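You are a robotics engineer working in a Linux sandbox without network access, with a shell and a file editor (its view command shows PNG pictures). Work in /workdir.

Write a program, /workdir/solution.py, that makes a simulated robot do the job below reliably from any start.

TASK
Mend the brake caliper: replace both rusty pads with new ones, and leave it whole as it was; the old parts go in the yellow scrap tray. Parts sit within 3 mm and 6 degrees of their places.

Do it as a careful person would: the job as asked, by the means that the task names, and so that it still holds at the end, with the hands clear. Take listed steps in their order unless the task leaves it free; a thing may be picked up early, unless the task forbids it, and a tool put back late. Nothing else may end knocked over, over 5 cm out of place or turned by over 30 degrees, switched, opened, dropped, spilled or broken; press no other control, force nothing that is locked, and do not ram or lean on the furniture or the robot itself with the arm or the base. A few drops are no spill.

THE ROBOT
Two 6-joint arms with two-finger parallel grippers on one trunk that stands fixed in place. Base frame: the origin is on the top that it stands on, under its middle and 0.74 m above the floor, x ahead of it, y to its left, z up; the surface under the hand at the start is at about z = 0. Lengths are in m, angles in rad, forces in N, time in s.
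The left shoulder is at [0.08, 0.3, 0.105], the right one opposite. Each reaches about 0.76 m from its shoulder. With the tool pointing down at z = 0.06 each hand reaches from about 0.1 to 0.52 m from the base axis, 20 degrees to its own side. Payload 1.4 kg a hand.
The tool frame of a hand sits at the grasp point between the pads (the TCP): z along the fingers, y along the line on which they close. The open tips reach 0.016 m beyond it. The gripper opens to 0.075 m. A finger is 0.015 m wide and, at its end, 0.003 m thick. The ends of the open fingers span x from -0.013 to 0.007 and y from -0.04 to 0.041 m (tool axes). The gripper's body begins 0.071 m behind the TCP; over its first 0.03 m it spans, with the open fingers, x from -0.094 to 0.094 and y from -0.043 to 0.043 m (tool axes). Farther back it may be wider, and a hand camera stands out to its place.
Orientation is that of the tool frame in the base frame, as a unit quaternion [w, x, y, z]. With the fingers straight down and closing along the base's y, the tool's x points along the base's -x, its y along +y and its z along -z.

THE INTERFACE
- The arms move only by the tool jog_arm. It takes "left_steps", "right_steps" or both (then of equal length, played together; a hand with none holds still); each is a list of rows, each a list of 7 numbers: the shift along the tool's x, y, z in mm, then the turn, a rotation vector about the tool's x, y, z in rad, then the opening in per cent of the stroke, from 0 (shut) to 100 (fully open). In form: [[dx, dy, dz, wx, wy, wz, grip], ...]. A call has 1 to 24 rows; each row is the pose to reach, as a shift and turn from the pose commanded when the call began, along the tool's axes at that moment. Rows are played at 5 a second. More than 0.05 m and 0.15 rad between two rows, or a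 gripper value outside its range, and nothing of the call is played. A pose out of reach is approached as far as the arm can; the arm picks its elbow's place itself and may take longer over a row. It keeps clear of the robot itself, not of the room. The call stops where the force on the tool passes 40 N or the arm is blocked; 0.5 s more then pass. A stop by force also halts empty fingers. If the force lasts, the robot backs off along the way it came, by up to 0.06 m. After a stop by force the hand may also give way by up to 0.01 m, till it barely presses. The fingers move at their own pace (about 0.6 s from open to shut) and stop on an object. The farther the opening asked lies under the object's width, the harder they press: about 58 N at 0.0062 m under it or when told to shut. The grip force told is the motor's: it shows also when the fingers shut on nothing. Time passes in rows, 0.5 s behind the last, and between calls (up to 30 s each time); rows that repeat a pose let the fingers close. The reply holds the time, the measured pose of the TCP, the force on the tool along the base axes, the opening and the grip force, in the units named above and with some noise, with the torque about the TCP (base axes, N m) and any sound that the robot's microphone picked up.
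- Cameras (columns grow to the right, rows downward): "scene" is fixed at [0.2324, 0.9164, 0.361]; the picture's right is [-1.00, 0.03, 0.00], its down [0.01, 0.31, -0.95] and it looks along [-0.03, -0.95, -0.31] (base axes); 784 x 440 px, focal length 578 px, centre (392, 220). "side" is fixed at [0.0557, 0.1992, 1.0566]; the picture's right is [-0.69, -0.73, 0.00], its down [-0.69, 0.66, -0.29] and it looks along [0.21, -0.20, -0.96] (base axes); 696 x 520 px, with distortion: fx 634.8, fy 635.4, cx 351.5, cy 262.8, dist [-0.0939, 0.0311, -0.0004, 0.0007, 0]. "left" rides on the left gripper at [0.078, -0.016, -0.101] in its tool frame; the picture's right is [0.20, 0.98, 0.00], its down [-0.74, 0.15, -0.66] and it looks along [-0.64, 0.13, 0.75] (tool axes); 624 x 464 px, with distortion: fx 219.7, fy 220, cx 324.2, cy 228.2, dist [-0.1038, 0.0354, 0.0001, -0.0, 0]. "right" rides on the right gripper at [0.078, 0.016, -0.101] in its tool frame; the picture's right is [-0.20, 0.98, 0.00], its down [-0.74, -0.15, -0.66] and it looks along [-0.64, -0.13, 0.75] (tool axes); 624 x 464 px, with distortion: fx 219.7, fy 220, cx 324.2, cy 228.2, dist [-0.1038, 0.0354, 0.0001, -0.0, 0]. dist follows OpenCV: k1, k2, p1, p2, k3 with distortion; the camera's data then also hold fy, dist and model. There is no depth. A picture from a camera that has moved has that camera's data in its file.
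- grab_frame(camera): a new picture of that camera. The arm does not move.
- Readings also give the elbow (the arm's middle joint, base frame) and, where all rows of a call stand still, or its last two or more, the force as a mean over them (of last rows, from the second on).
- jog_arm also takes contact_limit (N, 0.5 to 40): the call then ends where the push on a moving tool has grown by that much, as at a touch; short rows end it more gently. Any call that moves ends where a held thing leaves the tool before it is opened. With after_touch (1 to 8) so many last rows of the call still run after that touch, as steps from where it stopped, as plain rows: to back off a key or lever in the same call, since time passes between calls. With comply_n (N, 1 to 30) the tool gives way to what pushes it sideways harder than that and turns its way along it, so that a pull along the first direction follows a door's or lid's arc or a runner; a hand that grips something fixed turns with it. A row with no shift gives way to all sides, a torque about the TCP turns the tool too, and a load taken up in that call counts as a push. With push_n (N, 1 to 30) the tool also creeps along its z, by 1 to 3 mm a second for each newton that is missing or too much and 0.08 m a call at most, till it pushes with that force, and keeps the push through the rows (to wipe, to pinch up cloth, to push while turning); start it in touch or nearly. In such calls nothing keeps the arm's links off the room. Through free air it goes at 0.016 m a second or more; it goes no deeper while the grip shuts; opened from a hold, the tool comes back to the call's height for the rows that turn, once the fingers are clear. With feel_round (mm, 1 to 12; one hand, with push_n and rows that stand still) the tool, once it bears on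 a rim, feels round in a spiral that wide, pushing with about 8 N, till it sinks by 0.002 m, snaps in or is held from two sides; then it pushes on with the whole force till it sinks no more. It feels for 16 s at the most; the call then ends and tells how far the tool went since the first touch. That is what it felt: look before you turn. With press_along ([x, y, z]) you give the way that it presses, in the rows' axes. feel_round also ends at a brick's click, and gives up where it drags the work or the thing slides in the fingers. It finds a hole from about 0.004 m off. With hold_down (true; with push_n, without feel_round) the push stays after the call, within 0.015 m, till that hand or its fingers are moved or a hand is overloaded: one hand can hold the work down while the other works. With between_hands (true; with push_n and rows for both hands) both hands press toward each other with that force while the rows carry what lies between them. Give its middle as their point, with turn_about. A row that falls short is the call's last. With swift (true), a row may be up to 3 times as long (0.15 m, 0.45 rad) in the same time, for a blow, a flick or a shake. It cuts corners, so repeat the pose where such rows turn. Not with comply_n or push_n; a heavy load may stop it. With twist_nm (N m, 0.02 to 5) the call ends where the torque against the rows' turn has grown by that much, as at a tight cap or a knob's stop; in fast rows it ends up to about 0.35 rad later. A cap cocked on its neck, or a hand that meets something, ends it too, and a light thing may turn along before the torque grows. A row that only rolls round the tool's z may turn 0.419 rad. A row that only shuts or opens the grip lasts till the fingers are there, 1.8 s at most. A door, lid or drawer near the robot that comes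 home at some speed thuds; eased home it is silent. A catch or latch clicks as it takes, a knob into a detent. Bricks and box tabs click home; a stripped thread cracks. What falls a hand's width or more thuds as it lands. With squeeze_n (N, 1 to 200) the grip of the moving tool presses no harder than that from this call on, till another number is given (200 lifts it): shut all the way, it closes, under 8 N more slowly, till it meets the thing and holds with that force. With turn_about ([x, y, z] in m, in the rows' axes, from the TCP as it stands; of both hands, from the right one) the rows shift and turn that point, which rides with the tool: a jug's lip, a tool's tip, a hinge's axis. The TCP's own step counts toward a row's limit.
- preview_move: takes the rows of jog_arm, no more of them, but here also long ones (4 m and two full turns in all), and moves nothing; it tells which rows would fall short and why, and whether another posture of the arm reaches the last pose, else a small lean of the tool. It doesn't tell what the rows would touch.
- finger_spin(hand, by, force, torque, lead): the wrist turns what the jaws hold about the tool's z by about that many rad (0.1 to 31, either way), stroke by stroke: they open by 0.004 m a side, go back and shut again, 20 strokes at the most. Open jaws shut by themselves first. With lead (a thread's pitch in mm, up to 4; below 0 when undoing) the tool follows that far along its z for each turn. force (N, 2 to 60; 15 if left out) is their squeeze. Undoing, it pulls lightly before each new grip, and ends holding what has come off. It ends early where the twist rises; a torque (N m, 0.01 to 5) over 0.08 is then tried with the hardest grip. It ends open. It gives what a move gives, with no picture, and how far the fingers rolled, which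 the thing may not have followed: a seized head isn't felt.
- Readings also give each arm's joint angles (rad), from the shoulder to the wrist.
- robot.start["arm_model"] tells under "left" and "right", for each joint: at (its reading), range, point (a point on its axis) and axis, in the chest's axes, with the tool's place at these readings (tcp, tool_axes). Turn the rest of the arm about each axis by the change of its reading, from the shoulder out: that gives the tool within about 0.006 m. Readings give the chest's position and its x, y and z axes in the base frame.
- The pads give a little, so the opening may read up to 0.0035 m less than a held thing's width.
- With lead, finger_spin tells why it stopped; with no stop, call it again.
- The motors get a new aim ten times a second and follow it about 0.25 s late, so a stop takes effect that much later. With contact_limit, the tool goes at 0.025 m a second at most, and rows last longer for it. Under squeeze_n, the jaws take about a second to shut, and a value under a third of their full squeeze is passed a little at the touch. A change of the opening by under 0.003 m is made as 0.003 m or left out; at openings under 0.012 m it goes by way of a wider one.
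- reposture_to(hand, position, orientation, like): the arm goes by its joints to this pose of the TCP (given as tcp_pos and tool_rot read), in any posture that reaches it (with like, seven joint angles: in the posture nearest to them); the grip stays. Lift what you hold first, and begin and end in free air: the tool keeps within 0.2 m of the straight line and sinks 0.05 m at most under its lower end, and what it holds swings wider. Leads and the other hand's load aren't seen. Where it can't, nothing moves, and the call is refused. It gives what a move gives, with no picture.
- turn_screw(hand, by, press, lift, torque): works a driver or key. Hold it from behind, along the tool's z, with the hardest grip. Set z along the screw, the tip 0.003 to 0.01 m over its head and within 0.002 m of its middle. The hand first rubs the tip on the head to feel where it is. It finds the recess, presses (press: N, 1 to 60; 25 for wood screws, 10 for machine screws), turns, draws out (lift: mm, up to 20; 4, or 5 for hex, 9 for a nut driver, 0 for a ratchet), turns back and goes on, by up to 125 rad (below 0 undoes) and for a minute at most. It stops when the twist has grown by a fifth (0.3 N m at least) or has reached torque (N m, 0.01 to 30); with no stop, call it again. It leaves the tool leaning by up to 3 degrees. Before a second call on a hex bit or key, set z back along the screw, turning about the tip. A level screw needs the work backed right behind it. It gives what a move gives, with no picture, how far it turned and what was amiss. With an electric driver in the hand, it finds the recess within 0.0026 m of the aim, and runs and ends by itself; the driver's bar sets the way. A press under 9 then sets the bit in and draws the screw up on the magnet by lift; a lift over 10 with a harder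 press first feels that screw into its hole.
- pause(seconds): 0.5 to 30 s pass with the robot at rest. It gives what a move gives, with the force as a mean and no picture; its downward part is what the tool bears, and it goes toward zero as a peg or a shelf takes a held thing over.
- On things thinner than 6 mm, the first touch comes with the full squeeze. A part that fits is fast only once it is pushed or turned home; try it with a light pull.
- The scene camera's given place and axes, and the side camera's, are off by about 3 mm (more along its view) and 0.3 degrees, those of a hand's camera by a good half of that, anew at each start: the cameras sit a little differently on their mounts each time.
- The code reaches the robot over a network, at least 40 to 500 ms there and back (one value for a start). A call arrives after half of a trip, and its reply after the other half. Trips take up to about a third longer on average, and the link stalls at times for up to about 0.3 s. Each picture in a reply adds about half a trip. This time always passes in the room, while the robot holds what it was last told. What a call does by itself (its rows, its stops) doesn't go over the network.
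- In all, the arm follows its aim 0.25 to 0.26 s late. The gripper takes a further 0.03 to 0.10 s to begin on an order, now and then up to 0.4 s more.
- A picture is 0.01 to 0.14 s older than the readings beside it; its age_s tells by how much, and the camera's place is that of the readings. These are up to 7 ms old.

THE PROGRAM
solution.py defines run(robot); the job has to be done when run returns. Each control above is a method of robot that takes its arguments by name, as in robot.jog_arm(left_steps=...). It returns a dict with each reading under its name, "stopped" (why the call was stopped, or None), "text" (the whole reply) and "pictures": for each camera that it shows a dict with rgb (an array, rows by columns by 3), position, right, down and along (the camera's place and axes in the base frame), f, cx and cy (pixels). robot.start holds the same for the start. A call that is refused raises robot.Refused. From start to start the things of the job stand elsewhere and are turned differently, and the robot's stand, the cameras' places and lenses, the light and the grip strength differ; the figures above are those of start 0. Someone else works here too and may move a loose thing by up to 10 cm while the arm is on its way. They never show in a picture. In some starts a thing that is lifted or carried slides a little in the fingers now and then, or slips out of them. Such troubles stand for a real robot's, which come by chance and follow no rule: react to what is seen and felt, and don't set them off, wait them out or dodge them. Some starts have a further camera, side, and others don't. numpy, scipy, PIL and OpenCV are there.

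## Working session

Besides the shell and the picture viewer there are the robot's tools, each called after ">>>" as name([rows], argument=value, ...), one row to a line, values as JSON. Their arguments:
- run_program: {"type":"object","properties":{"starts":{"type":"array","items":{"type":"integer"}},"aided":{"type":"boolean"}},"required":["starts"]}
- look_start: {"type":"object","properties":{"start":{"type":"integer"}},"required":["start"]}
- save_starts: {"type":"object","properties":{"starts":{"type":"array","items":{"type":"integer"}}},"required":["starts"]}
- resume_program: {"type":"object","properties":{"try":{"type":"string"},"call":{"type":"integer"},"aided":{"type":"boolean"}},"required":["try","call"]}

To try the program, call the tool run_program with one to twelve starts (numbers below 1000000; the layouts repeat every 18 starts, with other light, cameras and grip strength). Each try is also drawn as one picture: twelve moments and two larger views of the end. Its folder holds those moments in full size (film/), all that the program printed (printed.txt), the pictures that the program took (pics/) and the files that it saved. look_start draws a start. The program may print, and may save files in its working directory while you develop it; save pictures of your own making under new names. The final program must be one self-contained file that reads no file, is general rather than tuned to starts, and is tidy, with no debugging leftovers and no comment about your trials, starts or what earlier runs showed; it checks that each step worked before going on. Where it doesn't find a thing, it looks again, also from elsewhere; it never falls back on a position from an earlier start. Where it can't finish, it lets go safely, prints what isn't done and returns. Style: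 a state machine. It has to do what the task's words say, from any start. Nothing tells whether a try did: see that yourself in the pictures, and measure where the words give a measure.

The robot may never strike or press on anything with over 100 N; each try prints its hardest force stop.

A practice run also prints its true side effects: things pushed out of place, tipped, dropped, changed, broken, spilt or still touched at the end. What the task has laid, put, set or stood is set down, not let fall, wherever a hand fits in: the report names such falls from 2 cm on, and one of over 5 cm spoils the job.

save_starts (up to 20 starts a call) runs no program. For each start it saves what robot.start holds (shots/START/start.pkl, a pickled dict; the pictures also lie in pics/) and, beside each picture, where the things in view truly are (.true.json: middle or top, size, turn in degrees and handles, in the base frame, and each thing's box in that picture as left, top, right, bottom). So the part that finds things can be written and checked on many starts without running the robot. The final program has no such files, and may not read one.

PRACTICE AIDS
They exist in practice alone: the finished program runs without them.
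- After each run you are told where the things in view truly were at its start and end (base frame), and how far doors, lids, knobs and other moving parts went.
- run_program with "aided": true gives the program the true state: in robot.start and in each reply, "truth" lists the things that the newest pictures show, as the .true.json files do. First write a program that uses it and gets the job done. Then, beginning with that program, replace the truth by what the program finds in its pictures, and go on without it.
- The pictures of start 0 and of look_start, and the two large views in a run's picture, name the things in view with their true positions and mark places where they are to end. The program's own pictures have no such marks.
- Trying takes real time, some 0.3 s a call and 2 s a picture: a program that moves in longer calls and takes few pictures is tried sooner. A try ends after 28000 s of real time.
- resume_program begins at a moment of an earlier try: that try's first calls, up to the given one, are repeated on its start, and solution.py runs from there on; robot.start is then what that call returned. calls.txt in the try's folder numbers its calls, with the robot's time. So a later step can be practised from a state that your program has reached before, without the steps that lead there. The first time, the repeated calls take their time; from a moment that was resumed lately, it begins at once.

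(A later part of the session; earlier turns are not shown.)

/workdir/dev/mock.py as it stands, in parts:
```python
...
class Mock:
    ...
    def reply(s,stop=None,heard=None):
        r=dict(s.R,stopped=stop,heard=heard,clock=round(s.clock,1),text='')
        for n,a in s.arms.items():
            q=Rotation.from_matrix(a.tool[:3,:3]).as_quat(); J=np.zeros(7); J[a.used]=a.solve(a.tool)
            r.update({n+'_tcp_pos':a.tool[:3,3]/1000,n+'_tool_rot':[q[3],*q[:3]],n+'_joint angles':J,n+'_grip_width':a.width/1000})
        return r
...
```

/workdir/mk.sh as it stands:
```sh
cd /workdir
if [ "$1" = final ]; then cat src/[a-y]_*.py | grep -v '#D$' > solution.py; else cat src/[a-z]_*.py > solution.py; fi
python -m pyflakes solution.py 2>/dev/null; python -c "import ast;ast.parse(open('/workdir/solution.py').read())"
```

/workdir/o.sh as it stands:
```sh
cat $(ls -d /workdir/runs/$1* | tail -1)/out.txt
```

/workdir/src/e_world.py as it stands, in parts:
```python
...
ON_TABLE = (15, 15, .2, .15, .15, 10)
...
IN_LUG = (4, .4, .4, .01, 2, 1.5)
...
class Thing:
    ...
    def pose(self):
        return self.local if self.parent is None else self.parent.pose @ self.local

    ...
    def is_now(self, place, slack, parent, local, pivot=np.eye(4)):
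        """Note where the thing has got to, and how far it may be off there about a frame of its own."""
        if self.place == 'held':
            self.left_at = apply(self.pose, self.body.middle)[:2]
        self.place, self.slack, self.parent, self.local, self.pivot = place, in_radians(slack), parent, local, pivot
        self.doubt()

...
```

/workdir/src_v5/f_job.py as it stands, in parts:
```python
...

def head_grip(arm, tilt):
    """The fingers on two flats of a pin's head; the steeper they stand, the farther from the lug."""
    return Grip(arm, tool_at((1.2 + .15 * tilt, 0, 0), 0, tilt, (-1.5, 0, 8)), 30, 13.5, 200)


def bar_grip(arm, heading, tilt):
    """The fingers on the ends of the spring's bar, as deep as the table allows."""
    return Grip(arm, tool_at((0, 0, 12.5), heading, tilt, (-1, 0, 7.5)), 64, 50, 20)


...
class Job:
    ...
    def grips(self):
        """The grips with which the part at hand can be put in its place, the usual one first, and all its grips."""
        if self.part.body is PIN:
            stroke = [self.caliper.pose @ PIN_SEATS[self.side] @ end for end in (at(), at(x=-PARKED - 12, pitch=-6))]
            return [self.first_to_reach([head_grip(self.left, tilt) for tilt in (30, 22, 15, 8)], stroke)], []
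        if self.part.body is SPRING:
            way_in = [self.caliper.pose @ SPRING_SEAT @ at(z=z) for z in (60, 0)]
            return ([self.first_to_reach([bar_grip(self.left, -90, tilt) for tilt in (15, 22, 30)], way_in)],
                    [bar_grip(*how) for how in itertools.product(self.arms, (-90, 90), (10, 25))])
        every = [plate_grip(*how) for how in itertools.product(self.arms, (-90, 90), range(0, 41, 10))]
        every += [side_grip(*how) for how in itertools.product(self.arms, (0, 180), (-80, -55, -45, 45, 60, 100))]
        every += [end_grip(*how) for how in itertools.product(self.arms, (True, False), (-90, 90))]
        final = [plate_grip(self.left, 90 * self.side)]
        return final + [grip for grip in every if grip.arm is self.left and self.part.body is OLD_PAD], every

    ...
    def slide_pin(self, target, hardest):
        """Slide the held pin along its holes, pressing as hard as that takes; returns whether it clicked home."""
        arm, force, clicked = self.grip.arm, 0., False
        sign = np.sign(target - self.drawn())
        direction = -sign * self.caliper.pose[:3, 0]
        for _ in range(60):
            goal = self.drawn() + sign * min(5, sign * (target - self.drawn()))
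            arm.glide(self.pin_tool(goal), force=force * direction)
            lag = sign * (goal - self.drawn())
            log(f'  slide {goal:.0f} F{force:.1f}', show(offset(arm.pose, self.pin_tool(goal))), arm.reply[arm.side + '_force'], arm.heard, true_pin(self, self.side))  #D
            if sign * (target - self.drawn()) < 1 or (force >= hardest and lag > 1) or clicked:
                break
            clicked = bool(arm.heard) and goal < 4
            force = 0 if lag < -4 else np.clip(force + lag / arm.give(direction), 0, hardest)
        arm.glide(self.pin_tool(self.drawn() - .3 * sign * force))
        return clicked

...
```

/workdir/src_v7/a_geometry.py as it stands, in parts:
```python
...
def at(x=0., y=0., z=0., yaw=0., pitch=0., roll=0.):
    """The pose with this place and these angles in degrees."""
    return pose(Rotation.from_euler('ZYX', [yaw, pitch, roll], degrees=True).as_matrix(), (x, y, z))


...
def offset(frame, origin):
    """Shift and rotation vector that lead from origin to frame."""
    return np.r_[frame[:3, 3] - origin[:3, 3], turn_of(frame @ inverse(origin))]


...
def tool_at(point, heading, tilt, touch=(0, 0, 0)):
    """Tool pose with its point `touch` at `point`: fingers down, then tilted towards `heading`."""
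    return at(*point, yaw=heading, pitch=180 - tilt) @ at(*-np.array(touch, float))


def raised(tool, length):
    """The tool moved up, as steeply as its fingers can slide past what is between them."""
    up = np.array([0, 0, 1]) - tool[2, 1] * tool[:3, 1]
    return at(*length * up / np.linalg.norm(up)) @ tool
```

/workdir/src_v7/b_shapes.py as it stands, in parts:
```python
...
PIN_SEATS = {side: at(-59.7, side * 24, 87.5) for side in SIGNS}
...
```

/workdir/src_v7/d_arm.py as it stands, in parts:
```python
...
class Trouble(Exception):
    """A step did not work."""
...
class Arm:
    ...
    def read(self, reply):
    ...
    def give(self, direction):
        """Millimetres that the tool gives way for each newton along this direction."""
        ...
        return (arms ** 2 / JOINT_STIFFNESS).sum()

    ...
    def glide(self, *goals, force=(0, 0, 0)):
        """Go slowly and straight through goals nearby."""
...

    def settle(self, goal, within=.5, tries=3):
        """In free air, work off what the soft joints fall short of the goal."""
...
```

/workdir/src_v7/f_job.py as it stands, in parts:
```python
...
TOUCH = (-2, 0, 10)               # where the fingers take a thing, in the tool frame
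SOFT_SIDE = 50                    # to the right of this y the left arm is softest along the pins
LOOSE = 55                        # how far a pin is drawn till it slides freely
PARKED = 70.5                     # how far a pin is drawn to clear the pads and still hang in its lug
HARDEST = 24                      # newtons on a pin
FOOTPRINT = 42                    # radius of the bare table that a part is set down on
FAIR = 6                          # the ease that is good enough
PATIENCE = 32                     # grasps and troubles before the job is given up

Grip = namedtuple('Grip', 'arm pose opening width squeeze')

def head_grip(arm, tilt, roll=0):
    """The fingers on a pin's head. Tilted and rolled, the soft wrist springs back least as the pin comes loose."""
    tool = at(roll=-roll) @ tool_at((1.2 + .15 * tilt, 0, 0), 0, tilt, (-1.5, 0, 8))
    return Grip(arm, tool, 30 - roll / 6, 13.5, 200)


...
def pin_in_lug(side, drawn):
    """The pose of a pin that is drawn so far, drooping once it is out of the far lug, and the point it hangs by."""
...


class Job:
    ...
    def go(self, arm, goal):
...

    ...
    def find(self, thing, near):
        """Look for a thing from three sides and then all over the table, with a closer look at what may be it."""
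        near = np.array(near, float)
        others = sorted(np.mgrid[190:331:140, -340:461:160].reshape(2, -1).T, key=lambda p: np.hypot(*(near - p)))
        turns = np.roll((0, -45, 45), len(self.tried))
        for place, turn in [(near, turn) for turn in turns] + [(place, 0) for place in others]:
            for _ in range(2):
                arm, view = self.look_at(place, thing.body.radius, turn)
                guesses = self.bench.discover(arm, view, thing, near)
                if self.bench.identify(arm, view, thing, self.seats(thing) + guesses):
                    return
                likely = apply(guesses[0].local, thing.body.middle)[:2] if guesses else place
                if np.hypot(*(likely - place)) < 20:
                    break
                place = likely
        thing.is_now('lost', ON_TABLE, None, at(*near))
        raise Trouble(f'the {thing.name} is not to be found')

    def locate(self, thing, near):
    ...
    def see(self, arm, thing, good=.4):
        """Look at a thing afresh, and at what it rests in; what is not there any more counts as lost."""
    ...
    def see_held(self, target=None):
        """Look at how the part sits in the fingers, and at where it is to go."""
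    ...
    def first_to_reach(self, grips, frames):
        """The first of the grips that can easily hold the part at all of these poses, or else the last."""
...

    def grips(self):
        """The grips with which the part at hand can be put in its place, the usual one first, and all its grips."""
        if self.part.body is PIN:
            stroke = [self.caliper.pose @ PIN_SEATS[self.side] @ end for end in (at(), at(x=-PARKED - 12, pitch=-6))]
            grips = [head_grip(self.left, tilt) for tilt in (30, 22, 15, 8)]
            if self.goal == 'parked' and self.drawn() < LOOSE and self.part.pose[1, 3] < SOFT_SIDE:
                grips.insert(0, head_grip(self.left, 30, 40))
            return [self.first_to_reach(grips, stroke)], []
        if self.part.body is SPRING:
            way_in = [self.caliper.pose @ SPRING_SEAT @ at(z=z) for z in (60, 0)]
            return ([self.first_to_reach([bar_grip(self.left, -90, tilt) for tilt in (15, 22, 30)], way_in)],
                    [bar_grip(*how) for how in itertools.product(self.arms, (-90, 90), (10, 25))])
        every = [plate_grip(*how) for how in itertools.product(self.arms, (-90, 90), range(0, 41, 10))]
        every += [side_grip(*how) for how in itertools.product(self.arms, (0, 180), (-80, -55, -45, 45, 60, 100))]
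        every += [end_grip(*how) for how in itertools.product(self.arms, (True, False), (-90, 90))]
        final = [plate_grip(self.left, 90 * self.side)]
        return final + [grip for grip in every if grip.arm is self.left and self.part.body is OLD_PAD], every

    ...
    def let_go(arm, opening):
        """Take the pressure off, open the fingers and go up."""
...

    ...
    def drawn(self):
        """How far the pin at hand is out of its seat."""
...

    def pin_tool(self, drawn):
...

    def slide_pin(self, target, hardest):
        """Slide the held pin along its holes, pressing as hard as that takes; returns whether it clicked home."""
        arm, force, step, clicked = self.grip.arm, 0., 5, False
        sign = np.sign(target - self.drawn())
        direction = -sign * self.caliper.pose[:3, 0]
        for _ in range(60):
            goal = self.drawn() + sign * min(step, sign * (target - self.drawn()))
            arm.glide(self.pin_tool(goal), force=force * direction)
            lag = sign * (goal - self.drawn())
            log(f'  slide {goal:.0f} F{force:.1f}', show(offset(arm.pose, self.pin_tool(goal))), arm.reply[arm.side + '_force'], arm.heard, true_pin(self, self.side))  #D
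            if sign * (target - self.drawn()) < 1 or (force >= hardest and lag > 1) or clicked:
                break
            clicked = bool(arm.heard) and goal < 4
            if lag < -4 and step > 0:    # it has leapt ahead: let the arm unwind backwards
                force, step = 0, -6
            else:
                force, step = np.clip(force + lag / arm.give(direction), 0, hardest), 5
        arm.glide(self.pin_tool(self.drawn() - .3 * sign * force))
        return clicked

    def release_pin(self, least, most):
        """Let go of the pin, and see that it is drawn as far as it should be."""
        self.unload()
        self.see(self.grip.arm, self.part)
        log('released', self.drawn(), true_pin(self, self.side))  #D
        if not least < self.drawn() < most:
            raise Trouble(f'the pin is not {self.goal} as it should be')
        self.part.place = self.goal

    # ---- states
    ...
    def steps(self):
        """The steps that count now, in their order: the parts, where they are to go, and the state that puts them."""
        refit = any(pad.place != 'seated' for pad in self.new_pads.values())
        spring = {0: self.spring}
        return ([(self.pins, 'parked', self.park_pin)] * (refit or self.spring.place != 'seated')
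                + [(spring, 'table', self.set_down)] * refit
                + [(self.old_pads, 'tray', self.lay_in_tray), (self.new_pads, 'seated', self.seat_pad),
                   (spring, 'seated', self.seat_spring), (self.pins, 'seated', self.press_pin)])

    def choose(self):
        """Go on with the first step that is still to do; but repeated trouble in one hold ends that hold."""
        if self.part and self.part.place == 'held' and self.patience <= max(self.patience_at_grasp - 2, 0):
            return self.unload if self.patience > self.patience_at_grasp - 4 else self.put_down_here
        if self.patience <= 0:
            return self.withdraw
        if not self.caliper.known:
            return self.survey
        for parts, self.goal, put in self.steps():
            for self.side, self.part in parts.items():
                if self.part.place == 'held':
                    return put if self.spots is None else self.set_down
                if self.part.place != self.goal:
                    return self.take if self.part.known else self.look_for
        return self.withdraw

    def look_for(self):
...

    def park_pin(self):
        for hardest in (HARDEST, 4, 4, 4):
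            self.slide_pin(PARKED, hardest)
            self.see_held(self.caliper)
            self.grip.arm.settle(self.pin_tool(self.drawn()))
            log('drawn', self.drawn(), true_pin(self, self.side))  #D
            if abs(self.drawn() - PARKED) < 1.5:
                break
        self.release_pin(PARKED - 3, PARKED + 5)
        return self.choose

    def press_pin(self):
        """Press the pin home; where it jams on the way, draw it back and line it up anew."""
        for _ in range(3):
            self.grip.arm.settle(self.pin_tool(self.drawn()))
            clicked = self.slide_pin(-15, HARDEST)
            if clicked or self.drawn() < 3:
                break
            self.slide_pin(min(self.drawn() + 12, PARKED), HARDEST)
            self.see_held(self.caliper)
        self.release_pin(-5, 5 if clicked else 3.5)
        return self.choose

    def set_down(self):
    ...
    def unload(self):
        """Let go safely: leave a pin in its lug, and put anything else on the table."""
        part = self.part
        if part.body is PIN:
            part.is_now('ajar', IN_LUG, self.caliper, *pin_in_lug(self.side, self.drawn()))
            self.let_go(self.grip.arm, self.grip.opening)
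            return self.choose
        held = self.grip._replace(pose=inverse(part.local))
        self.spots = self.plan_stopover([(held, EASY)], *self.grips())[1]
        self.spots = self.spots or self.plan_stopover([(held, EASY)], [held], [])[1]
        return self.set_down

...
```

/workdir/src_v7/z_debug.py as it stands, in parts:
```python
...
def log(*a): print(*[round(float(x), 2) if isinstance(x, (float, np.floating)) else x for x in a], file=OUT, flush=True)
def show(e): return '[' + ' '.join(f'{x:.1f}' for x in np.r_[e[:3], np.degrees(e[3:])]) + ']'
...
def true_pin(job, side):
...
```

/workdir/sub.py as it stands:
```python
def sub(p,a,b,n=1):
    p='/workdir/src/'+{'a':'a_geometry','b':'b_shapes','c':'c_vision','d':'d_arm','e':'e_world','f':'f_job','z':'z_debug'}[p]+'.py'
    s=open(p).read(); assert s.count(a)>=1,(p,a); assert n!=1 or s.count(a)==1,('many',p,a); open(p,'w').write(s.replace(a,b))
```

View /workdir/v/c.png

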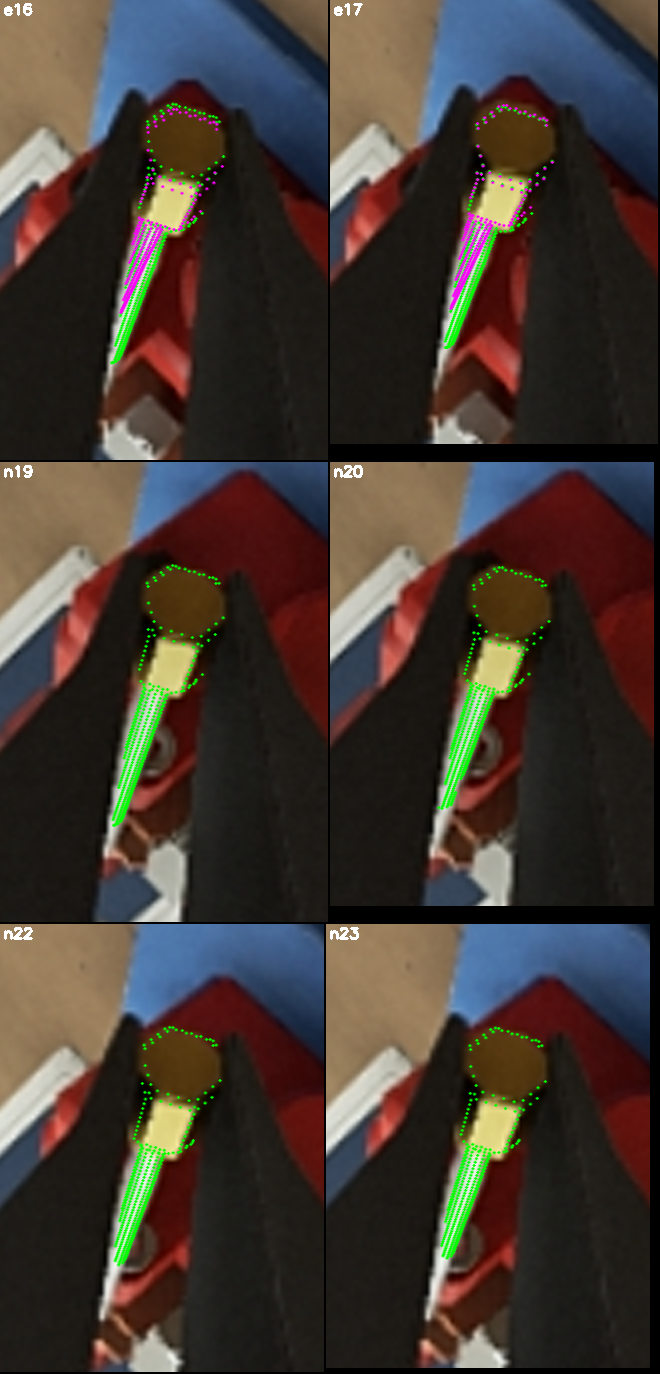

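```bash
cd /workdir && cat dev/pins_only.py; python - <<'E'
exec(open('/workdir/sub.py').read())
sub('f','''SOFT_SIDE = 50                    # to the right of this y the left arm is softest along the pins
LOOSE = 55                        # how far a pin is drawn till it slides freely
''','''STARTED = 26                      # how far a pin is drawn for the fingers to fit between its head and the lug
LOOSE = 55                        # how far a pin is drawn till it slides freely
''')
sub('f','''def head_grip(arm, tilt, roll=0):
    """The fingers on a pin's head. Tilted and rolled, the soft wrist springs back least as the pin comes loose."""
    tool = at(roll=-roll) @ tool_at((1.2 + .15 * tilt, 0, 0), 0, tilt, (-1.5, 0, 8))
    return Grip(arm, tool, 30 - roll / 6, 13.5, 200)
''','''def head_grip(arm, tilt):
    """The fingers on the sides of a pin's head."""
    return Grip(arm, tool_at((1.2 + .15 * tilt, 0, 0), 0, tilt, (-1.5, 0, 8)), 30, 13.5, 200)


def pry_grip(arm, tilt):
    """The fingers beside a pin's shaft, with their backs towards the lug and the head, which are 10 mm wider apart."""
    return Grip(arm, tool_at((17.7, 0, 0), -90, tilt, (7.3, 0, 9)), 0, -10, 200)
''')
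sub('f','''            grips = [head_grip(self.left, tilt) for tilt in (30, 22, 15, 8)]
            if self.goal == 'parked' and self.drawn() < LOOSE and self.part.pose[1, 3] < SOFT_SIDE:
                grips.insert(0, head_grip(self.left, 30, 40))
            return [self.first_to_reach(grips, stroke)], []
''','''            return [self.first_to_reach([head_grip(self.left, tilt) for tilt in (30, 22, 15, 8)], stroke)], []
''')
sub('f','''        arm, force, step, clicked = self.grip.arm, 0., 5, False
''','''        arm, force, clicked = self.grip.arm, 0., False
''')
sub('f','''sign * min(step, sign''','''sign * min(5, sign''')
sub('f','''            if lag < -4 and step > 0:    # it has leapt ahead: let the arm unwind backwards
                force, step = 0, -6
            else:
                force, step = np.clip(force + lag / arm.give(direction), 0, hardest), 5
''','''            force = np.clip(force + lag / arm.give(direction), 0, hardest)
''')
sub('f','''                if self.part.place != self.goal:
                    return self.take if self.part.known else self.look_for
''','''                if not self.part.known:
                    return self.look_for
                if self.part.place != self.goal:
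                    return self.pry_pin if self.goal == 'parked' and STARTED - 7 < self.drawn() < LOOSE else self.take
''') if 0 else None
sub('f','''                if self.part.place != self.goal:
                    return self.take if self.part.known else self.look_for
''','''                if self.part.place != self.goal:
                    started = self.goal == 'parked' and STARTED - 7 < self.drawn() < LOOSE
                    return self.look_for if not self.part.known else self.pry_pin if started else self.take
''')
sub('f','''    def park_pin(self):
        for hardest in (HARDEST, 4, 4, 4):
            self.slide_pin(PARKED, hardest)
            self.see_held(self.caliper)
            self.grip.arm.settle(self.pin_tool(self.drawn()))
            log('drawn', self.drawn(), true_pin(self, self.side))  #D
            if abs(self.drawn() - PARKED) < 1.5:
                break
        self.release_pin(PARKED - 3, PARKED + 5)
        return self.choose
''','''    def draw_pin(self):
        """Draw a tight pin far enough to pry it on, and a loose one to where it is parked."""
        self.slide_pin(*(STARTED, HARDEST) if self.drawn() < STARTED else (PARKED, 4))
        self.release_pin()
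        return self.check_parked

    def pry_pin(self):
        """Spread the fingers between lug and head; pulled by the soft arm, the pin would leap out as it comes loose."""
        arm, seat = self.left, PIN_SEATS[self.side]
        grip = self.first_to_reach([pry_grip(arm, tilt) for tilt in (10, 20, 30)], [self.caliper.pose @ seat])

        def tool(gap, aside):
            return self.caliper.pose @ seat @ at(x=-gap / 2) @ grip.pose @ at(x=-aside)

        arm.opening = 0
        self.go(arm, raised(tool(self.drawn(), 2.5), 30))
        for height in (30, 0):
            arm.glide(raised(tool(self.drawn(), 2.5), height))
            self.see(arm, self.part, .3)
            arm.settle(raised(tool(self.drawn(), 2.5), height), .7 + height / 15)
        self.patience -= 1
        for gap in np.linspace(self.drawn(), PARKED, 10):
            arm.opening = gap + grip.width
            arm.glide(tool(gap, -1.5))
            log(f'  pry {gap:.0f} w{arm.width:.1f}', show(offset(arm.pose, tool(gap, 0))), arm.reply['left_force'], arm.reply['left_grip_force'], arm.heard, true_pin(self, self.side))  #D
            self.part.is_now('ajar', IN_LUG, self.caliper, *pin_in_lug(self.side, arm.width - grip.width))
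        arm.glide(tool(PARKED, 2))
        self.let_go(arm, arm.width - 15)
        return self.check_parked

    def check_parked(self):
        self.see(self.left, self.part)
        log('drawn', self.drawn(), true_pin(self, self.side))  #D
        if -3 < self.drawn() - PARKED < 5:
            self.part.place = 'parked'
        return self.choose
''')
sub('f','''    def release_pin(self, least, most):
        """Let go of the pin, and see that it is drawn as far as it should be."""
        self.unload()
        self.see(self.grip.arm, self.part)
        log('released', self.drawn(), true_pin(self, self.side))  #D
        if not least < self.drawn() < most:
            raise Trouble(f'the pin is not {self.goal} as it should be')
        self.part.place = self.goal
''','''    def release_pin(self):
        self.part.is_now('ajar', IN_LUG, self.caliper, *pin_in_lug(self.side, self.drawn()))
        self.let_go(self.grip.arm, self.grip.opening)
''')
sub('f','''        self.release_pin(-5, 5 if clicked else 3.5)
        return self.choose
''','''        self.release_pin()
        self.see(self.left, self.part)
        log('released', self.drawn(), true_pin(self, self.side))  #D
        if abs(self.drawn()) > (5 if clicked else 3.5):
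            raise Trouble('the pin is not home')
        self.part.place = 'seated'
        return self.choose
''')
sub('f','''            part.is_now('ajar', IN_LUG, self.caliper, *pin_in_lug(self.side, self.drawn()))
            self.let_go(self.grip.arm, self.grip.opening)
            return self.choose
''','''            self.release_pin()
            return self.choose
''')
sub('f',"self.park_pin)]","self.draw_pin)]")
sub('f','''        thing.is_now('lost', ON_TABLE, None, at(*near))
''','''        thing.is_now('lost', ON_TABLE, None, at(*near))
        self.patience -= 3
''')
E
sed -i 's/^PATIENCE = 32 /PATIENCE = 36 /' src/f_job.py; sh mk.sh; grep -v '#D$' src/[a-y]_*.py -h | awk 'length>120'
```

```text
    pickle.dump((VIEWS, NOTES), open('log.pkl', 'wb'))


_choose = Job.choose
def choose(self):
    if all(p.place == 'parked' for p in self.pins.values()) and not getattr(self, 'half', 0):
        self.half = 1
        self.spring.place = 'seated'
        for p in self.old_pads.values(): p.place = 'tray'
        for p in self.new_pads.values(): p.place = 'seated'
    return _choose(self)
Job.choose = choose
```

```bash
cd /workdir && cat src/[a-z]_*.py dev/pins_only.py > solution.py && python -m pyflakes solution.py; grep -n "pin" dev/mock.py | cut -c1-200
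```

```text
12:        for d in SIGNS: s.T.update({f'pin{d}':[PIN,C@PIN_SEATS[d]],f'old{d}':[OLD_PAD,C@PAD_SEATS[d]],f'new{d}':[NEW_PAD,H@HOLDER_SEATS[d]]})
41:                if name[:3]=='pin':
77:            if n[:3] in('pin','new','spr'):
python3.13: No module named pyflakes
```

>>> run_program(starts=[129], aided=true)

```text
start 129: the program ran to its end; ended at 309 s after 221 calls; force stops 0; side effects: none; picture: runs/036_start129/film.png
truly, at the start (base frame, m): new blue pad middle [0.33, -0.314, 0.043], turned -79.0 degrees; new blue pad middle [0.399, -0.3, 0.043], turned -79.0 degrees; pad spring middle [0.31, -0.05, 0.087], turned -90.0 degrees; pad pin middle [0.302, -0.026, 0.087], turned -90.0 degrees; pad pin middle [0.302, -0.074, 0.087], turned -90.0 degrees; rusty pad middle [0.296, -0.05, 0.063], turned -90.0 degrees; rusty pad middle [0.324, -0.05, 0.063], turned 90.0 degrees; scrap top [0.27, 0.205, 0.004], turned -90.0 degrees; pad holder middle [0.365, -0.307, 0.013], turned -79.0 degrees; yellow scrap tray middle [0.27, 0.205, 0.014], turned -90.0 degrees; brake pad box middle [0.62, 0.44, 0.038], turned -86.0 degrees; brake fluid bottle middle [0.63, -0.47, 0.088], turned -90.0 degrees; leaflet middle [0.528, 0.017, 0.133], turned -96.0 degrees; copper grease can middle [0.62, -0.57, 0.108], turned -105.0 degrees
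truly, at the end (base frame, m): new blue pad middle [0.33, -0.314, 0.043], turned -79.0 degrees; new blue pad middle [0.399, -0.3, 0.043], turned -79.0 degrees; pad spring middle [0.31, -0.05, 0.087], turned -90.0 degrees; pad pin middle [0.302, -0.026, 0.087], turned -90.0 degrees; pad pin middle [0.302, -0.074, 0.087], turned -90.0 degrees; rusty pad middle [0.296, -0.05, 0.063], turned -90.0 degrees; rusty pad middle [0.324, -0.05, 0.063], turned 90.0 degrees; scrap top [0.27, 0.205, 0.004], turned -90.0 degrees; pad holder middle [0.365, -0.307, 0.013], turned -79.0 degrees; yellow scrap tray middle [0.27, 0.205, 0.014], turned -90.0 degrees; copper grease can middle [0.62, -0.57, 0.108], turned -105.0 degrees; brake pad box middle [0.62, 0.44, 0.038], turned -86.0 degrees; brake fluid bottle middle [0.63, -0.47, 0.088], turned -90.0 degrees
Both pads are replaced, and the caliper is whole again.
```

```bash
cd /workdir && sh o.sh 036 | sed -n '/== take pin -1/,/== press_pin/p' | cut -c1-170
```

```text
== take pin -1 59.7
  #9 n9 caliper q0.67 n647 l0.79 [-1.0 -3.9 4.9 -0.7 -0.3 -0.7] 
  #9 n10 pin q0.61 n124 l0.66 [-0.1 0.0 0.0 -0.0 -0.4 0.3] 
  #10 n11 caliper q0.65 n514 l0.92 [-0.5 -0.9 1.2 -0.3 -0.0 -0.0] BAD
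  #10 n12 caliper q0.64 n508 l0.92 [-0.3 -0.9 1.1 -0.2 -0.1 -0.0] 
  #10 n13 pin q0.55 n88 l0.62 [-0.1 0.0 0.0 -0.0 -0.1 0.0] 
grasp pin 13.5 [0.1 -0.1 0.0 0.0 0.1 0.3]
== draw_pin pin -1 80.7
  slide 5 F0.0 [4.1 -0.5 0.4 -0.3 -0.6 0.3] [3.7, -2.1, 0.1]  [(0, 0, 87, 0.0, 0)]
  slide 6 F1.2 [3.7 -1.0 0.1 -0.4 -0.7 0.2] [4.2, 1.5, 0.1]  [(0, 0, 87, 0.0, 0)]
  slide 7 F2.3 [4.3 -1.4 0.1 -0.5 -1.1 0.2] [6.7, -3.7, 0.8]  [(0, 0, 87, 0.0, 0)]
  slide 8 F3.5 [4.3 -1.3 -0.1 -0.5 -1.3 0.3] [8.1, -2.5, 0.2]  [(0, 0, 87, 0.0, 0)]
  slide 8 F4.8 [4.0 -0.8 0.2 -0.1 -1.4 0.3] [9.8, -2.0, 0.0]  [(0, 0, 87, 0.0, 0)]
  slide 9 F6.0 [4.1 -0.9 -0.4 -0.1 -1.7 0.2] [12.4, -1.8, -0.2]  [(0, 0, 87, 0.0, 0)]
  slide 10 F7.2 [4.1 -1.2 -0.3 0.1 -1.9 0.2] [13.9, -2.3, 0.5]  [(0, 0, 87, 1.0, 0)]
  slide 10 F8.4 [4.3 -1.2 -0.2 -0.1 -2.2 0.2] [14.9, -1.3, -0.6]  [(0, 0, 87, 1.0, 0)]
  slide 11 F9.8 [1.7 -1.1 -0.2 -0.0 -2.1 -0.1] [14.4, -1.4, 0.1]  [(3, 0, 87, 0.0, 0)]
  slide 14 F10.3 [1.0 -0.8 -0.5 0.4 -1.8 -0.4] [14.1, 1.2, 0.0]  [(7, 0, 87, 0.0, 0)]
  slide 18 F10.6 [1.5 -1.0 -0.2 0.1 -2.0 -0.4] [14.8, -2.1, 0.1]  [(10, 0, 87, 0.0, 0)]
  slide 21 F11.1 [-0.8 -1.2 0.2 0.2 -1.8 -0.2] [15.5, -2.9, 1.0]  [(15, 0, 87, 0.0, -1)]
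  slide 26 F11.0 [-0.1 -1.0 0.2 0.4 -1.8 -0.4] [14.3, -1.2, -0.8]  [(20, 0, 87, 0.0, -1)]
== check_parked pin -1 99.9
  #11 n14 caliper q0.64 n597 l0.83 [1.7 0.3 1.2 -0.1 -0.1 0.2] BAD
  #11 n15 caliper q0.63 n588 l0.83 [1.7 0.3 1.2 -0.1 -0.1 0.2] 
  #11 n16 pin q0.68 n168 l0.63 [-1.1 -0.3 -0.3 -0.0 -0.4 0.5] 
drawn 19.45 [(20, 0, 87, 0.0, 0)]
== pry_pin pin -1 99.9
  #12 n17 caliper q0.78 n534 l0.77 [1.6 -1.9 -0.1 -0.5 -0.1 -0.0] 
  #12 n18 pin q0.74 n227 l0.70 [-0.1 0.0 0.0 0.0 -0.0 -0.1] 
  #13 n19 caliper q0.73 n418 l0.81 [0.1 -1.2 0.8 -0.2 -0.1 -0.1] 
  #13 n20 pin q0.75 n189 l0.79 [0.1 -0.0 0.0 -0.0 0.0 0.0] 
  pry 20 w9.9 [-0.5 -0.5 0.4 -0.4 0.3 -0.3] [0.9, -3.0, 1.8] 0.1  [(20, 0, 87, 0.0, 0)]
  pry 25 w12.5 [0.8 -0.9 0.6 -0.6 0.4 -0.4] [-0.1, 0.1, -1.4] 0.1  [(21, 0, 87, 0.0, 0)]
  pry 31 w17.9 [0.1 -0.9 0.8 -0.7 0.6 -0.5] [1.3, -3.0, 2.2] 0.0  [(27, 0, 87, 0.0, 0)]
  pry 37 w24.4 [0.4 -0.6 0.7 -0.8 0.2 -0.4] [1.0, -3.9, 1.1] 0.1  [(34, 0, 87, 0.0, 0)]
  pry 42 w30.2 [0.0 -1.2 1.0 -0.9 0.4 -0.2] [0.8, -3.4, 0.4] 0.1  [(39, 0, 87, 0.0, 0)]
  pry 48 w37.2 [-0.5 -1.0 1.1 -1.0 0.7 -0.6] [0.8, -2.2, 1.6] 0.0  [(46, 0, 87, 0.0, 0)]
  pry 54 w43.2 [-0.7 -0.9 1.5 -0.7 0.9 -0.3] [0.5, -2.5, 0.7] 0.0 pop [(52, 0, 86, 0.0, 3)]
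  pry 59 w49.1 [-0.6 -0.7 1.4 -0.9 0.6 -0.4] [0.5, -2.9, 1.5] 0.1  [(57, 0, 85, 0.0, 3)]
  pry 65 w55.1 [-0.3 -0.9 1.4 -0.6 0.6 -0.1] [0.5, -2.9, 1.4] 0.1  [(63, 0, 85, 1.0, 3)]
  pry 70 w59.8 [-0.6 -1.3 1.2 -0.8 0.4 -0.4] [0.3, -0.9, 2.3] 0.1  [(67, 0, 84, 1.0, 4)]
== check_parked pin -1 135.0
  #14 n21 caliper q0.78 n662 l0.87 [0.6 -0.4 -0.2 -0.1 -0.0 0.2] 
  #14 n22 pin q0.75 n256 l0.91 [2.2 0.6 -0.9 0.0 -0.6 -0.4] 
drawn 67.49 [(68, 0, 84, 1.0, 4)]
== take pin -1 135.0
  #15 n23 caliper q0.71 n670 l0.79 [-1.4 -2.7 2.3 -0.3 -0.1 -0.4] 
  #15 n24 pin q0.69 n237 l0.67 [-0.5 0.1 -0.4 -0.0 -0.3 0.0] 
  #16 n25 caliper q0.70 n547 l0.80 [-0.5 -0.8 0.6 -0.0 -0.0 -0.1] 
  #16 n26 pin q0.59 n169 l0.68 [-0.6 -0.2 0.6 -0.0 0.3 0.2] 
grasp pin 13.0 [0.7 -0.1 -0.1 -0.2 -0.2 -0.1]
== draw_pin pin -1 148.4
  slide 70 F0.0 [1.1 -0.1 -0.3 -0.1 -0.4 0.1] [-0.8, 2.0, -0.3]  [(70, 0, 87, 0.0, 0)]
  slide 70 F0.3 [0.7 0.1 0.2 0.3 -0.1 0.1] [0.4, -0.5, 0.1]  [(71, 0, 87, 0.0, 0)]
== check_parked pin -1 155.8
  #17 n27 caliper q0.81 n719 l0.80 [1.3 0.2 1.2 -0.0 -0.2 0.2] 
  #17 n28 pin q0.75 n259 l0.76 [-1.8 -0.9 -0.3 -0.1 -0.2 0.6] 
drawn 71.14 [(69, 0, 84, 1.0, 4)]
== take pin 1 155.8
  #18 n29 caliper q0.71 n638 l0.86 [-0.4 -0.9 0.7 -0.1 -0.0 -0.1] 
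  #18 n30 pin q0.57 n117 l0.66 [0.4 -0.1 -0.0 0.0 -0.1 0.5] 
  #19 n31 caliper q0.66 n493 l0.82 [-0.6 0.4 -0.1 0.1 0.0 -0.0] 
  #19 n32 pin q0.57 n83 l0.67 [-0.1 0.0 -0.0 -0.0 0.0 0.0] 
grasp pin 13.5 [0.6 0.3 -0.7 -0.2 -0.2 0.1]
== draw_pin pin 1 165.3
  slide 4 F0.0 [3.8 -0.5 -0.4 -0.1 -0.6 0.2] [2.0, -0.8, -0.8]  [(0, 0, 87, 0.0, 1)]
  slide 5 F1.2 [4.0 -1.1 -0.8 -0.0 -0.6 0.2] [4.3, 2.4, 0.1]  [(0, 0, 87, 0.0, 1)]
  slide 6 F2.4 [4.0 -1.1 -0.9 -0.0 -1.1 0.1] [6.9, -2.4, -0.5]  [(0, 0, 87, 0.0, 1)]
  slide 7 F3.6 [4.0 -1.1 -0.8 -0.0 -1.5 0.2] [8.8, -2.0, -0.6]  [(0, 0, 87, 0.0, 1)]
  slide 8 F4.9 [4.4 -1.0 -1.4 0.1 -1.5 -0.0] [7.9, 0.5, 0.0]  [(0, 0, 87, 0.0, 1)]
  slide 8 F6.3 [2.6 -0.6 -1.7 0.3 -1.7 -0.2] [10.9, -0.1, 0.3]  [(2, 0, 87, 0.0, 1)]
  slide 11 F7.1 [1.4 -0.7 -1.4 0.6 -1.5 -0.4] [8.0, 0.1, -0.2]  [(5, 0, 87, 0.0, 0)]
  slide 14 F7.6 [1.9 -0.5 -1.6 0.6 -1.5 -0.3] [9.4, -1.3, 0.9]  [(8, 0, 87, 0.0, 1)]
  slide 17 F8.3 [0.6 -0.3 -1.2 0.5 -1.4 -0.5] [9.8, -2.5, 0.2]  [(12, 0, 87, 0.0, 0)]
  slide 21 F8.5 [0.3 -0.5 -1.5 0.5 -1.4 -0.4] [10.3, -0.8, 1.8]  [(17, 0, 87, 0.0, 1)]
  slide 26 F8.6 [0.3 -0.5 -1.4 0.5 -1.4 -0.5] [9.8, -1.2, 2.2]  [(21, 0, 87, 0.0, 1)]
== check_parked pin 1 182.3
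  #20 n33 caliper q0.71 n634 l0.84 [1.3 0.5 0.7 -0.0 -0.1 0.1] 
  #20 n34 pin q0.68 n171 l0.67 [-1.5 -0.1 -0.3 -0.0 -0.4 0.4] 
drawn 21.3 [(21, 0, 87, 0.0, 0)]
== pry_pin pin 1 182.3
  #21 n35 caliper q0.80 n754 l0.86 [0.9 -0.3 -0.3 -0.1 -0.0 0.0] 
  #21 n36 pin q0.70 n218 l0.76 [0.4 0.1 -0.2 0.0 -0.2 -0.0] 
  #22 n37 caliper q0.79 n648 l0.84 [-0.3 0.1 0.0 0.0 0.0 0.1] 
  #22 n38 pin q0.76 n213 l0.77 [-0.0 -0.0 0.0 0.0 0.0 0.0] 
  pry 21 w10.9 [-0.7 -1.1 -0.5 -0.7 0.4 -0.2] [-0.2, 0.7, -0.4] 0.0  [(21, 0, 87, -1.0, 0)]
  pry 26 w15.3 [-0.4 -1.6 -0.3 -0.8 0.6 -0.3] [0.8, -2.0, 2.1] 0.1  [(25, 0, 87, -1.0, 0)]
  pry 32 w20.8 [-0.6 -1.5 -0.3 -1.0 0.4 -0.5] [0.8, -1.5, 2.6] 0.1  [(30, 0, 87, -1.0, 0)]
  pry 37 w26.3 [-0.7 -1.7 -0.1 -1.0 0.2 -0.1] [1.9, -3.2, 3.2] 0.1  [(36, 0, 87, 0.0, 0)]
  pry 43 w31.7 [-0.6 -1.6 0.0 -1.1 0.2 -0.3] [1.1, -3.8, 3.0] 0.1  [(41, 0, 87, -1.0, 0)]
  pry 48 w38.0 [-1.0 -1.7 -0.0 -1.0 0.5 -0.3] [1.5, -3.1, 2.4] 0.0  [(47, 0, 87, 0.0, 0)]
  pry 54 w43.9 [-1.2 -1.8 -0.3 -0.9 0.4 -0.5] [0.3, -2.0, 3.1] 0.0 pop [(55, 0, 85, 0.0, 3)]
  pry 59 w48.6 [-0.9 -1.9 0.3 -1.3 0.6 -0.4] [1.9, -3.3, 3.5] 0.1  [(57, 0, 85, 0.0, 3)]
  pry 65 w54.6 [-0.9 -1.4 -0.1 -1.2 0.1 -0.2] [1.1, -2.3, 2.3] 0.1  [(64, 0, 85, 0.0, 3)]
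  pry 70 w60.6 [-1.5 -1.8 0.1 -1.2 0.7 -0.3] [0.2, -0.7, 1.9] 0.0  [(69, 0, 84, 0.0, 4)]
== check_parked pin 1 211.6
  #23 n39 caliper q0.84 n897 l0.90 [0.1 -0.5 -0.2 -0.1 -0.0 -0.1] 
  #23 n40 pin q0.77 n268 l0.66 [1.0 1.2 -1.5 0.0 -0.8 -0.6] 
drawn 69.47 [(69, 1, 84, 0.0, 4)]
== take pin -1 211.6
  #24 n41 caliper q0.75 n648 l0.81 [-0.5 -1.5 1.5 -0.2 -0.1 -0.2] 
  #24 n42 pin q0.70 n247 l0.70 [-0.9 0.2 0.3 -0.0 0.1 0.0] 
  #25 n43 caliper q0.74 n530 l0.81 [-0.8 -1.1 0.1 -0.1 -0.0 -0.1] 
  #25 n44 pin q0.59 n185 l0.66 [-0.2 0.0 0.1 -0.0 0.0 0.1] 
grasp pin 13.0 [0.8 0.1 -0.0 0.0 -0.2 -0.3]
== press_pin pin -1 226.4
```

```bash
cd /workdir && python - <<'E'
exec(open('/workdir/sub.py').read())
sub('f','''STARTED = 26                      # how far a pin is drawn for the fingers to fit between its head and the lug
''','''STARTED = 17                      # how far a pin is drawn till the fingers fit between its head and the lug
''')
sub('f','''HARDEST = 24 ''','''BACKS = 8                         # by how much the fingers' backs stand wider apart than their pads
HARDEST = 24 ''')
sub('f','''    """The fingers beside a pin's shaft, with their backs towards the lug and the head, which are 10 mm wider apart."""
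    return Grip(arm, tool_at((17.7, 0, 0), -90, tilt, (7.3, 0, 9)), 0, -10, 200)
''','''    """The shut fingers beside the shaft of a seated pin, where its head meets the lug."""
    return Grip(arm, tool_at((17.7, 0, 0), -90, tilt, (7.3, 0, 9)), 0, 0, 200)
''')
sub('f',"STARTED - 7 < self.drawn() < LOOSE","STARTED < self.drawn() < LOOSE")
sub('f','''        self.slide_pin(*(STARTED, HARDEST) if self.drawn() < STARTED else (PARKED, 4))
''','''        if self.drawn() < LOOSE - 10:
            self.slide_pin(STARTED + 15 + self.drawn() / 2, HARDEST)
        else:
            self.slide_pin(PARKED, 4)
''')
sub('f','''        arm, seat = self.left, PIN_SEATS[self.side]
        grip = self.first_to_reach([pry_grip(arm, tilt) for tilt in (10, 20, 30)], [self.caliper.pose @ seat])

        def tool(gap, aside):
            return self.caliper.pose @ seat @ at(x=-gap / 2) @ grip.pose @ at(x=-aside)

        arm.opening = 0
''','''        def middle(gap):
            return self.caliper.pose @ PIN_SEATS[self.side] @ at(x=-gap / 2)

        def tool(gap, aside):
            return middle(gap) @ grip.pose @ at(x=-aside)

        arm = self.left
        grip = self.first_to_reach([pry_grip(arm, tilt) for tilt in (10, 20, 30)], [middle(0), middle(PARKED)])
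        arm.opening = grip.opening
''')
sub('f','''            arm.opening = gap + grip.width
''','''            arm.opening = gap - BACKS
''')
sub('f',"arm.width - grip.width))\n        arm.glide(tool(PARKED, 2))","arm.width + BACKS))\n        arm.glide(tool(PARKED, 2))")
E
sh mk.sh; grep -v '#D$' src/[a-y]_*.py -h | awk 'length>120'; sed -n 25,66p dev/mock.py | cut -c1-240
```

```text
        return (4 if abs(t[0])<80 and abs(t[1])<100 else 10 if abs(h[0])<70 and abs(h[1])<45 else 0)-low
    def settle(s,name):
        B,F=s.T[name]
        if B is PIN: return
        if B is not SPRING and F[2,2]<.9:
            up=F[2,0]>0; m=apply(F,B.middle); yaw=np.degrees(np.arctan2(F[1,1],F[0,1]))-90
            F=at(m[0],m[1],0,yaw=yaw,pitch=-90 if up else 90)@at(*-B.middle)
        s.T[name][1]=at(z=s.floor(name,F))@F
    def jog_arm(s,left_steps=None,right_steps=None,**o):
        n='left' if left_steps else 'right'; a=s.arms[n]; rows=left_steps or right_steps; s.calls+=1; base=a.command; heard=None
        assert 1<=len(rows)<=24; s.clock+=.2*len(rows)+.8
        for row in rows:
            T=base@pose(rotation(row[3:6]),row[:3]); assert distance(T,a.command)<50 and angle(T,a.command)<8.6,'row'; a.command=T
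            if a.margin(T)<-25: print('far',n,a.margin(T))
            if n in s.held:
                name,rel=s.held[n]
                if name[:3]=='pin':
                    d=int(name[3:]); x=(inverse(s.C@PIN_SEATS[d])@T@rel)[0,3]
                    if x>0: heard='snap'
                    T=s.C@PIN_SEATS[d]@at(x=min(x,0))@inverse(rel)
                else: T=at(z=max(0,s.floor(name,T@rel)))@T
                s.T[name][1]=T@rel
            a.tool=T; w=row[6]*.75
            for e in list(s.events):
                if e[0](s):
                    s.events.remove(e); was=n in s.held; e[1](s)
                    if was and n not in s.held: a.width=0; a.command=a.tool; return s.reply('the held thing left the tool')
            if n in s.held and w>a.width: s.settle(s.held.pop(n)[0])
            if n not in s.held:
                if w<1 and a.width>1:
                    for name,(B,F) in s.T.items():
                        if name in('caliper','tray','holder'): continue
                        ys=np.arange(-a.width/2,a.width/2,.25); P=np.array([(x,y,z) for y in ys for x in (-5,-2,1,4) for z in np.arange(2,15.1,.5)])
                        L=apply(inverse(F)@T,P); ins=(np.maximum.reduceat(B.planes[:,:3]@L.T+B.planes[:,3:],B.first)<0).any(0)
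                        if ins.any(): y=P[ins,1]; w=np.ptp(y)+.25; s.T[name][1]=F=T@at(y=-(y.max()+y.min())/2)@inverse(T)@F; s.held[n]=(name,inverse(T)@F); break
                a.width=w
        return s.reply(None,heard)
    def preview_move(s,**k):
        assert len(list(k.values())[0])<=24; return dict(text='every row is in reach')
    def grab_frame(s,camera):
        a=s.arms[camera]; cam=a.tool@a.mount; s.pics+=1
        sc=a.own_parts()+[(B,inverse(cam)@F) for B,F in s.T.values()]
```

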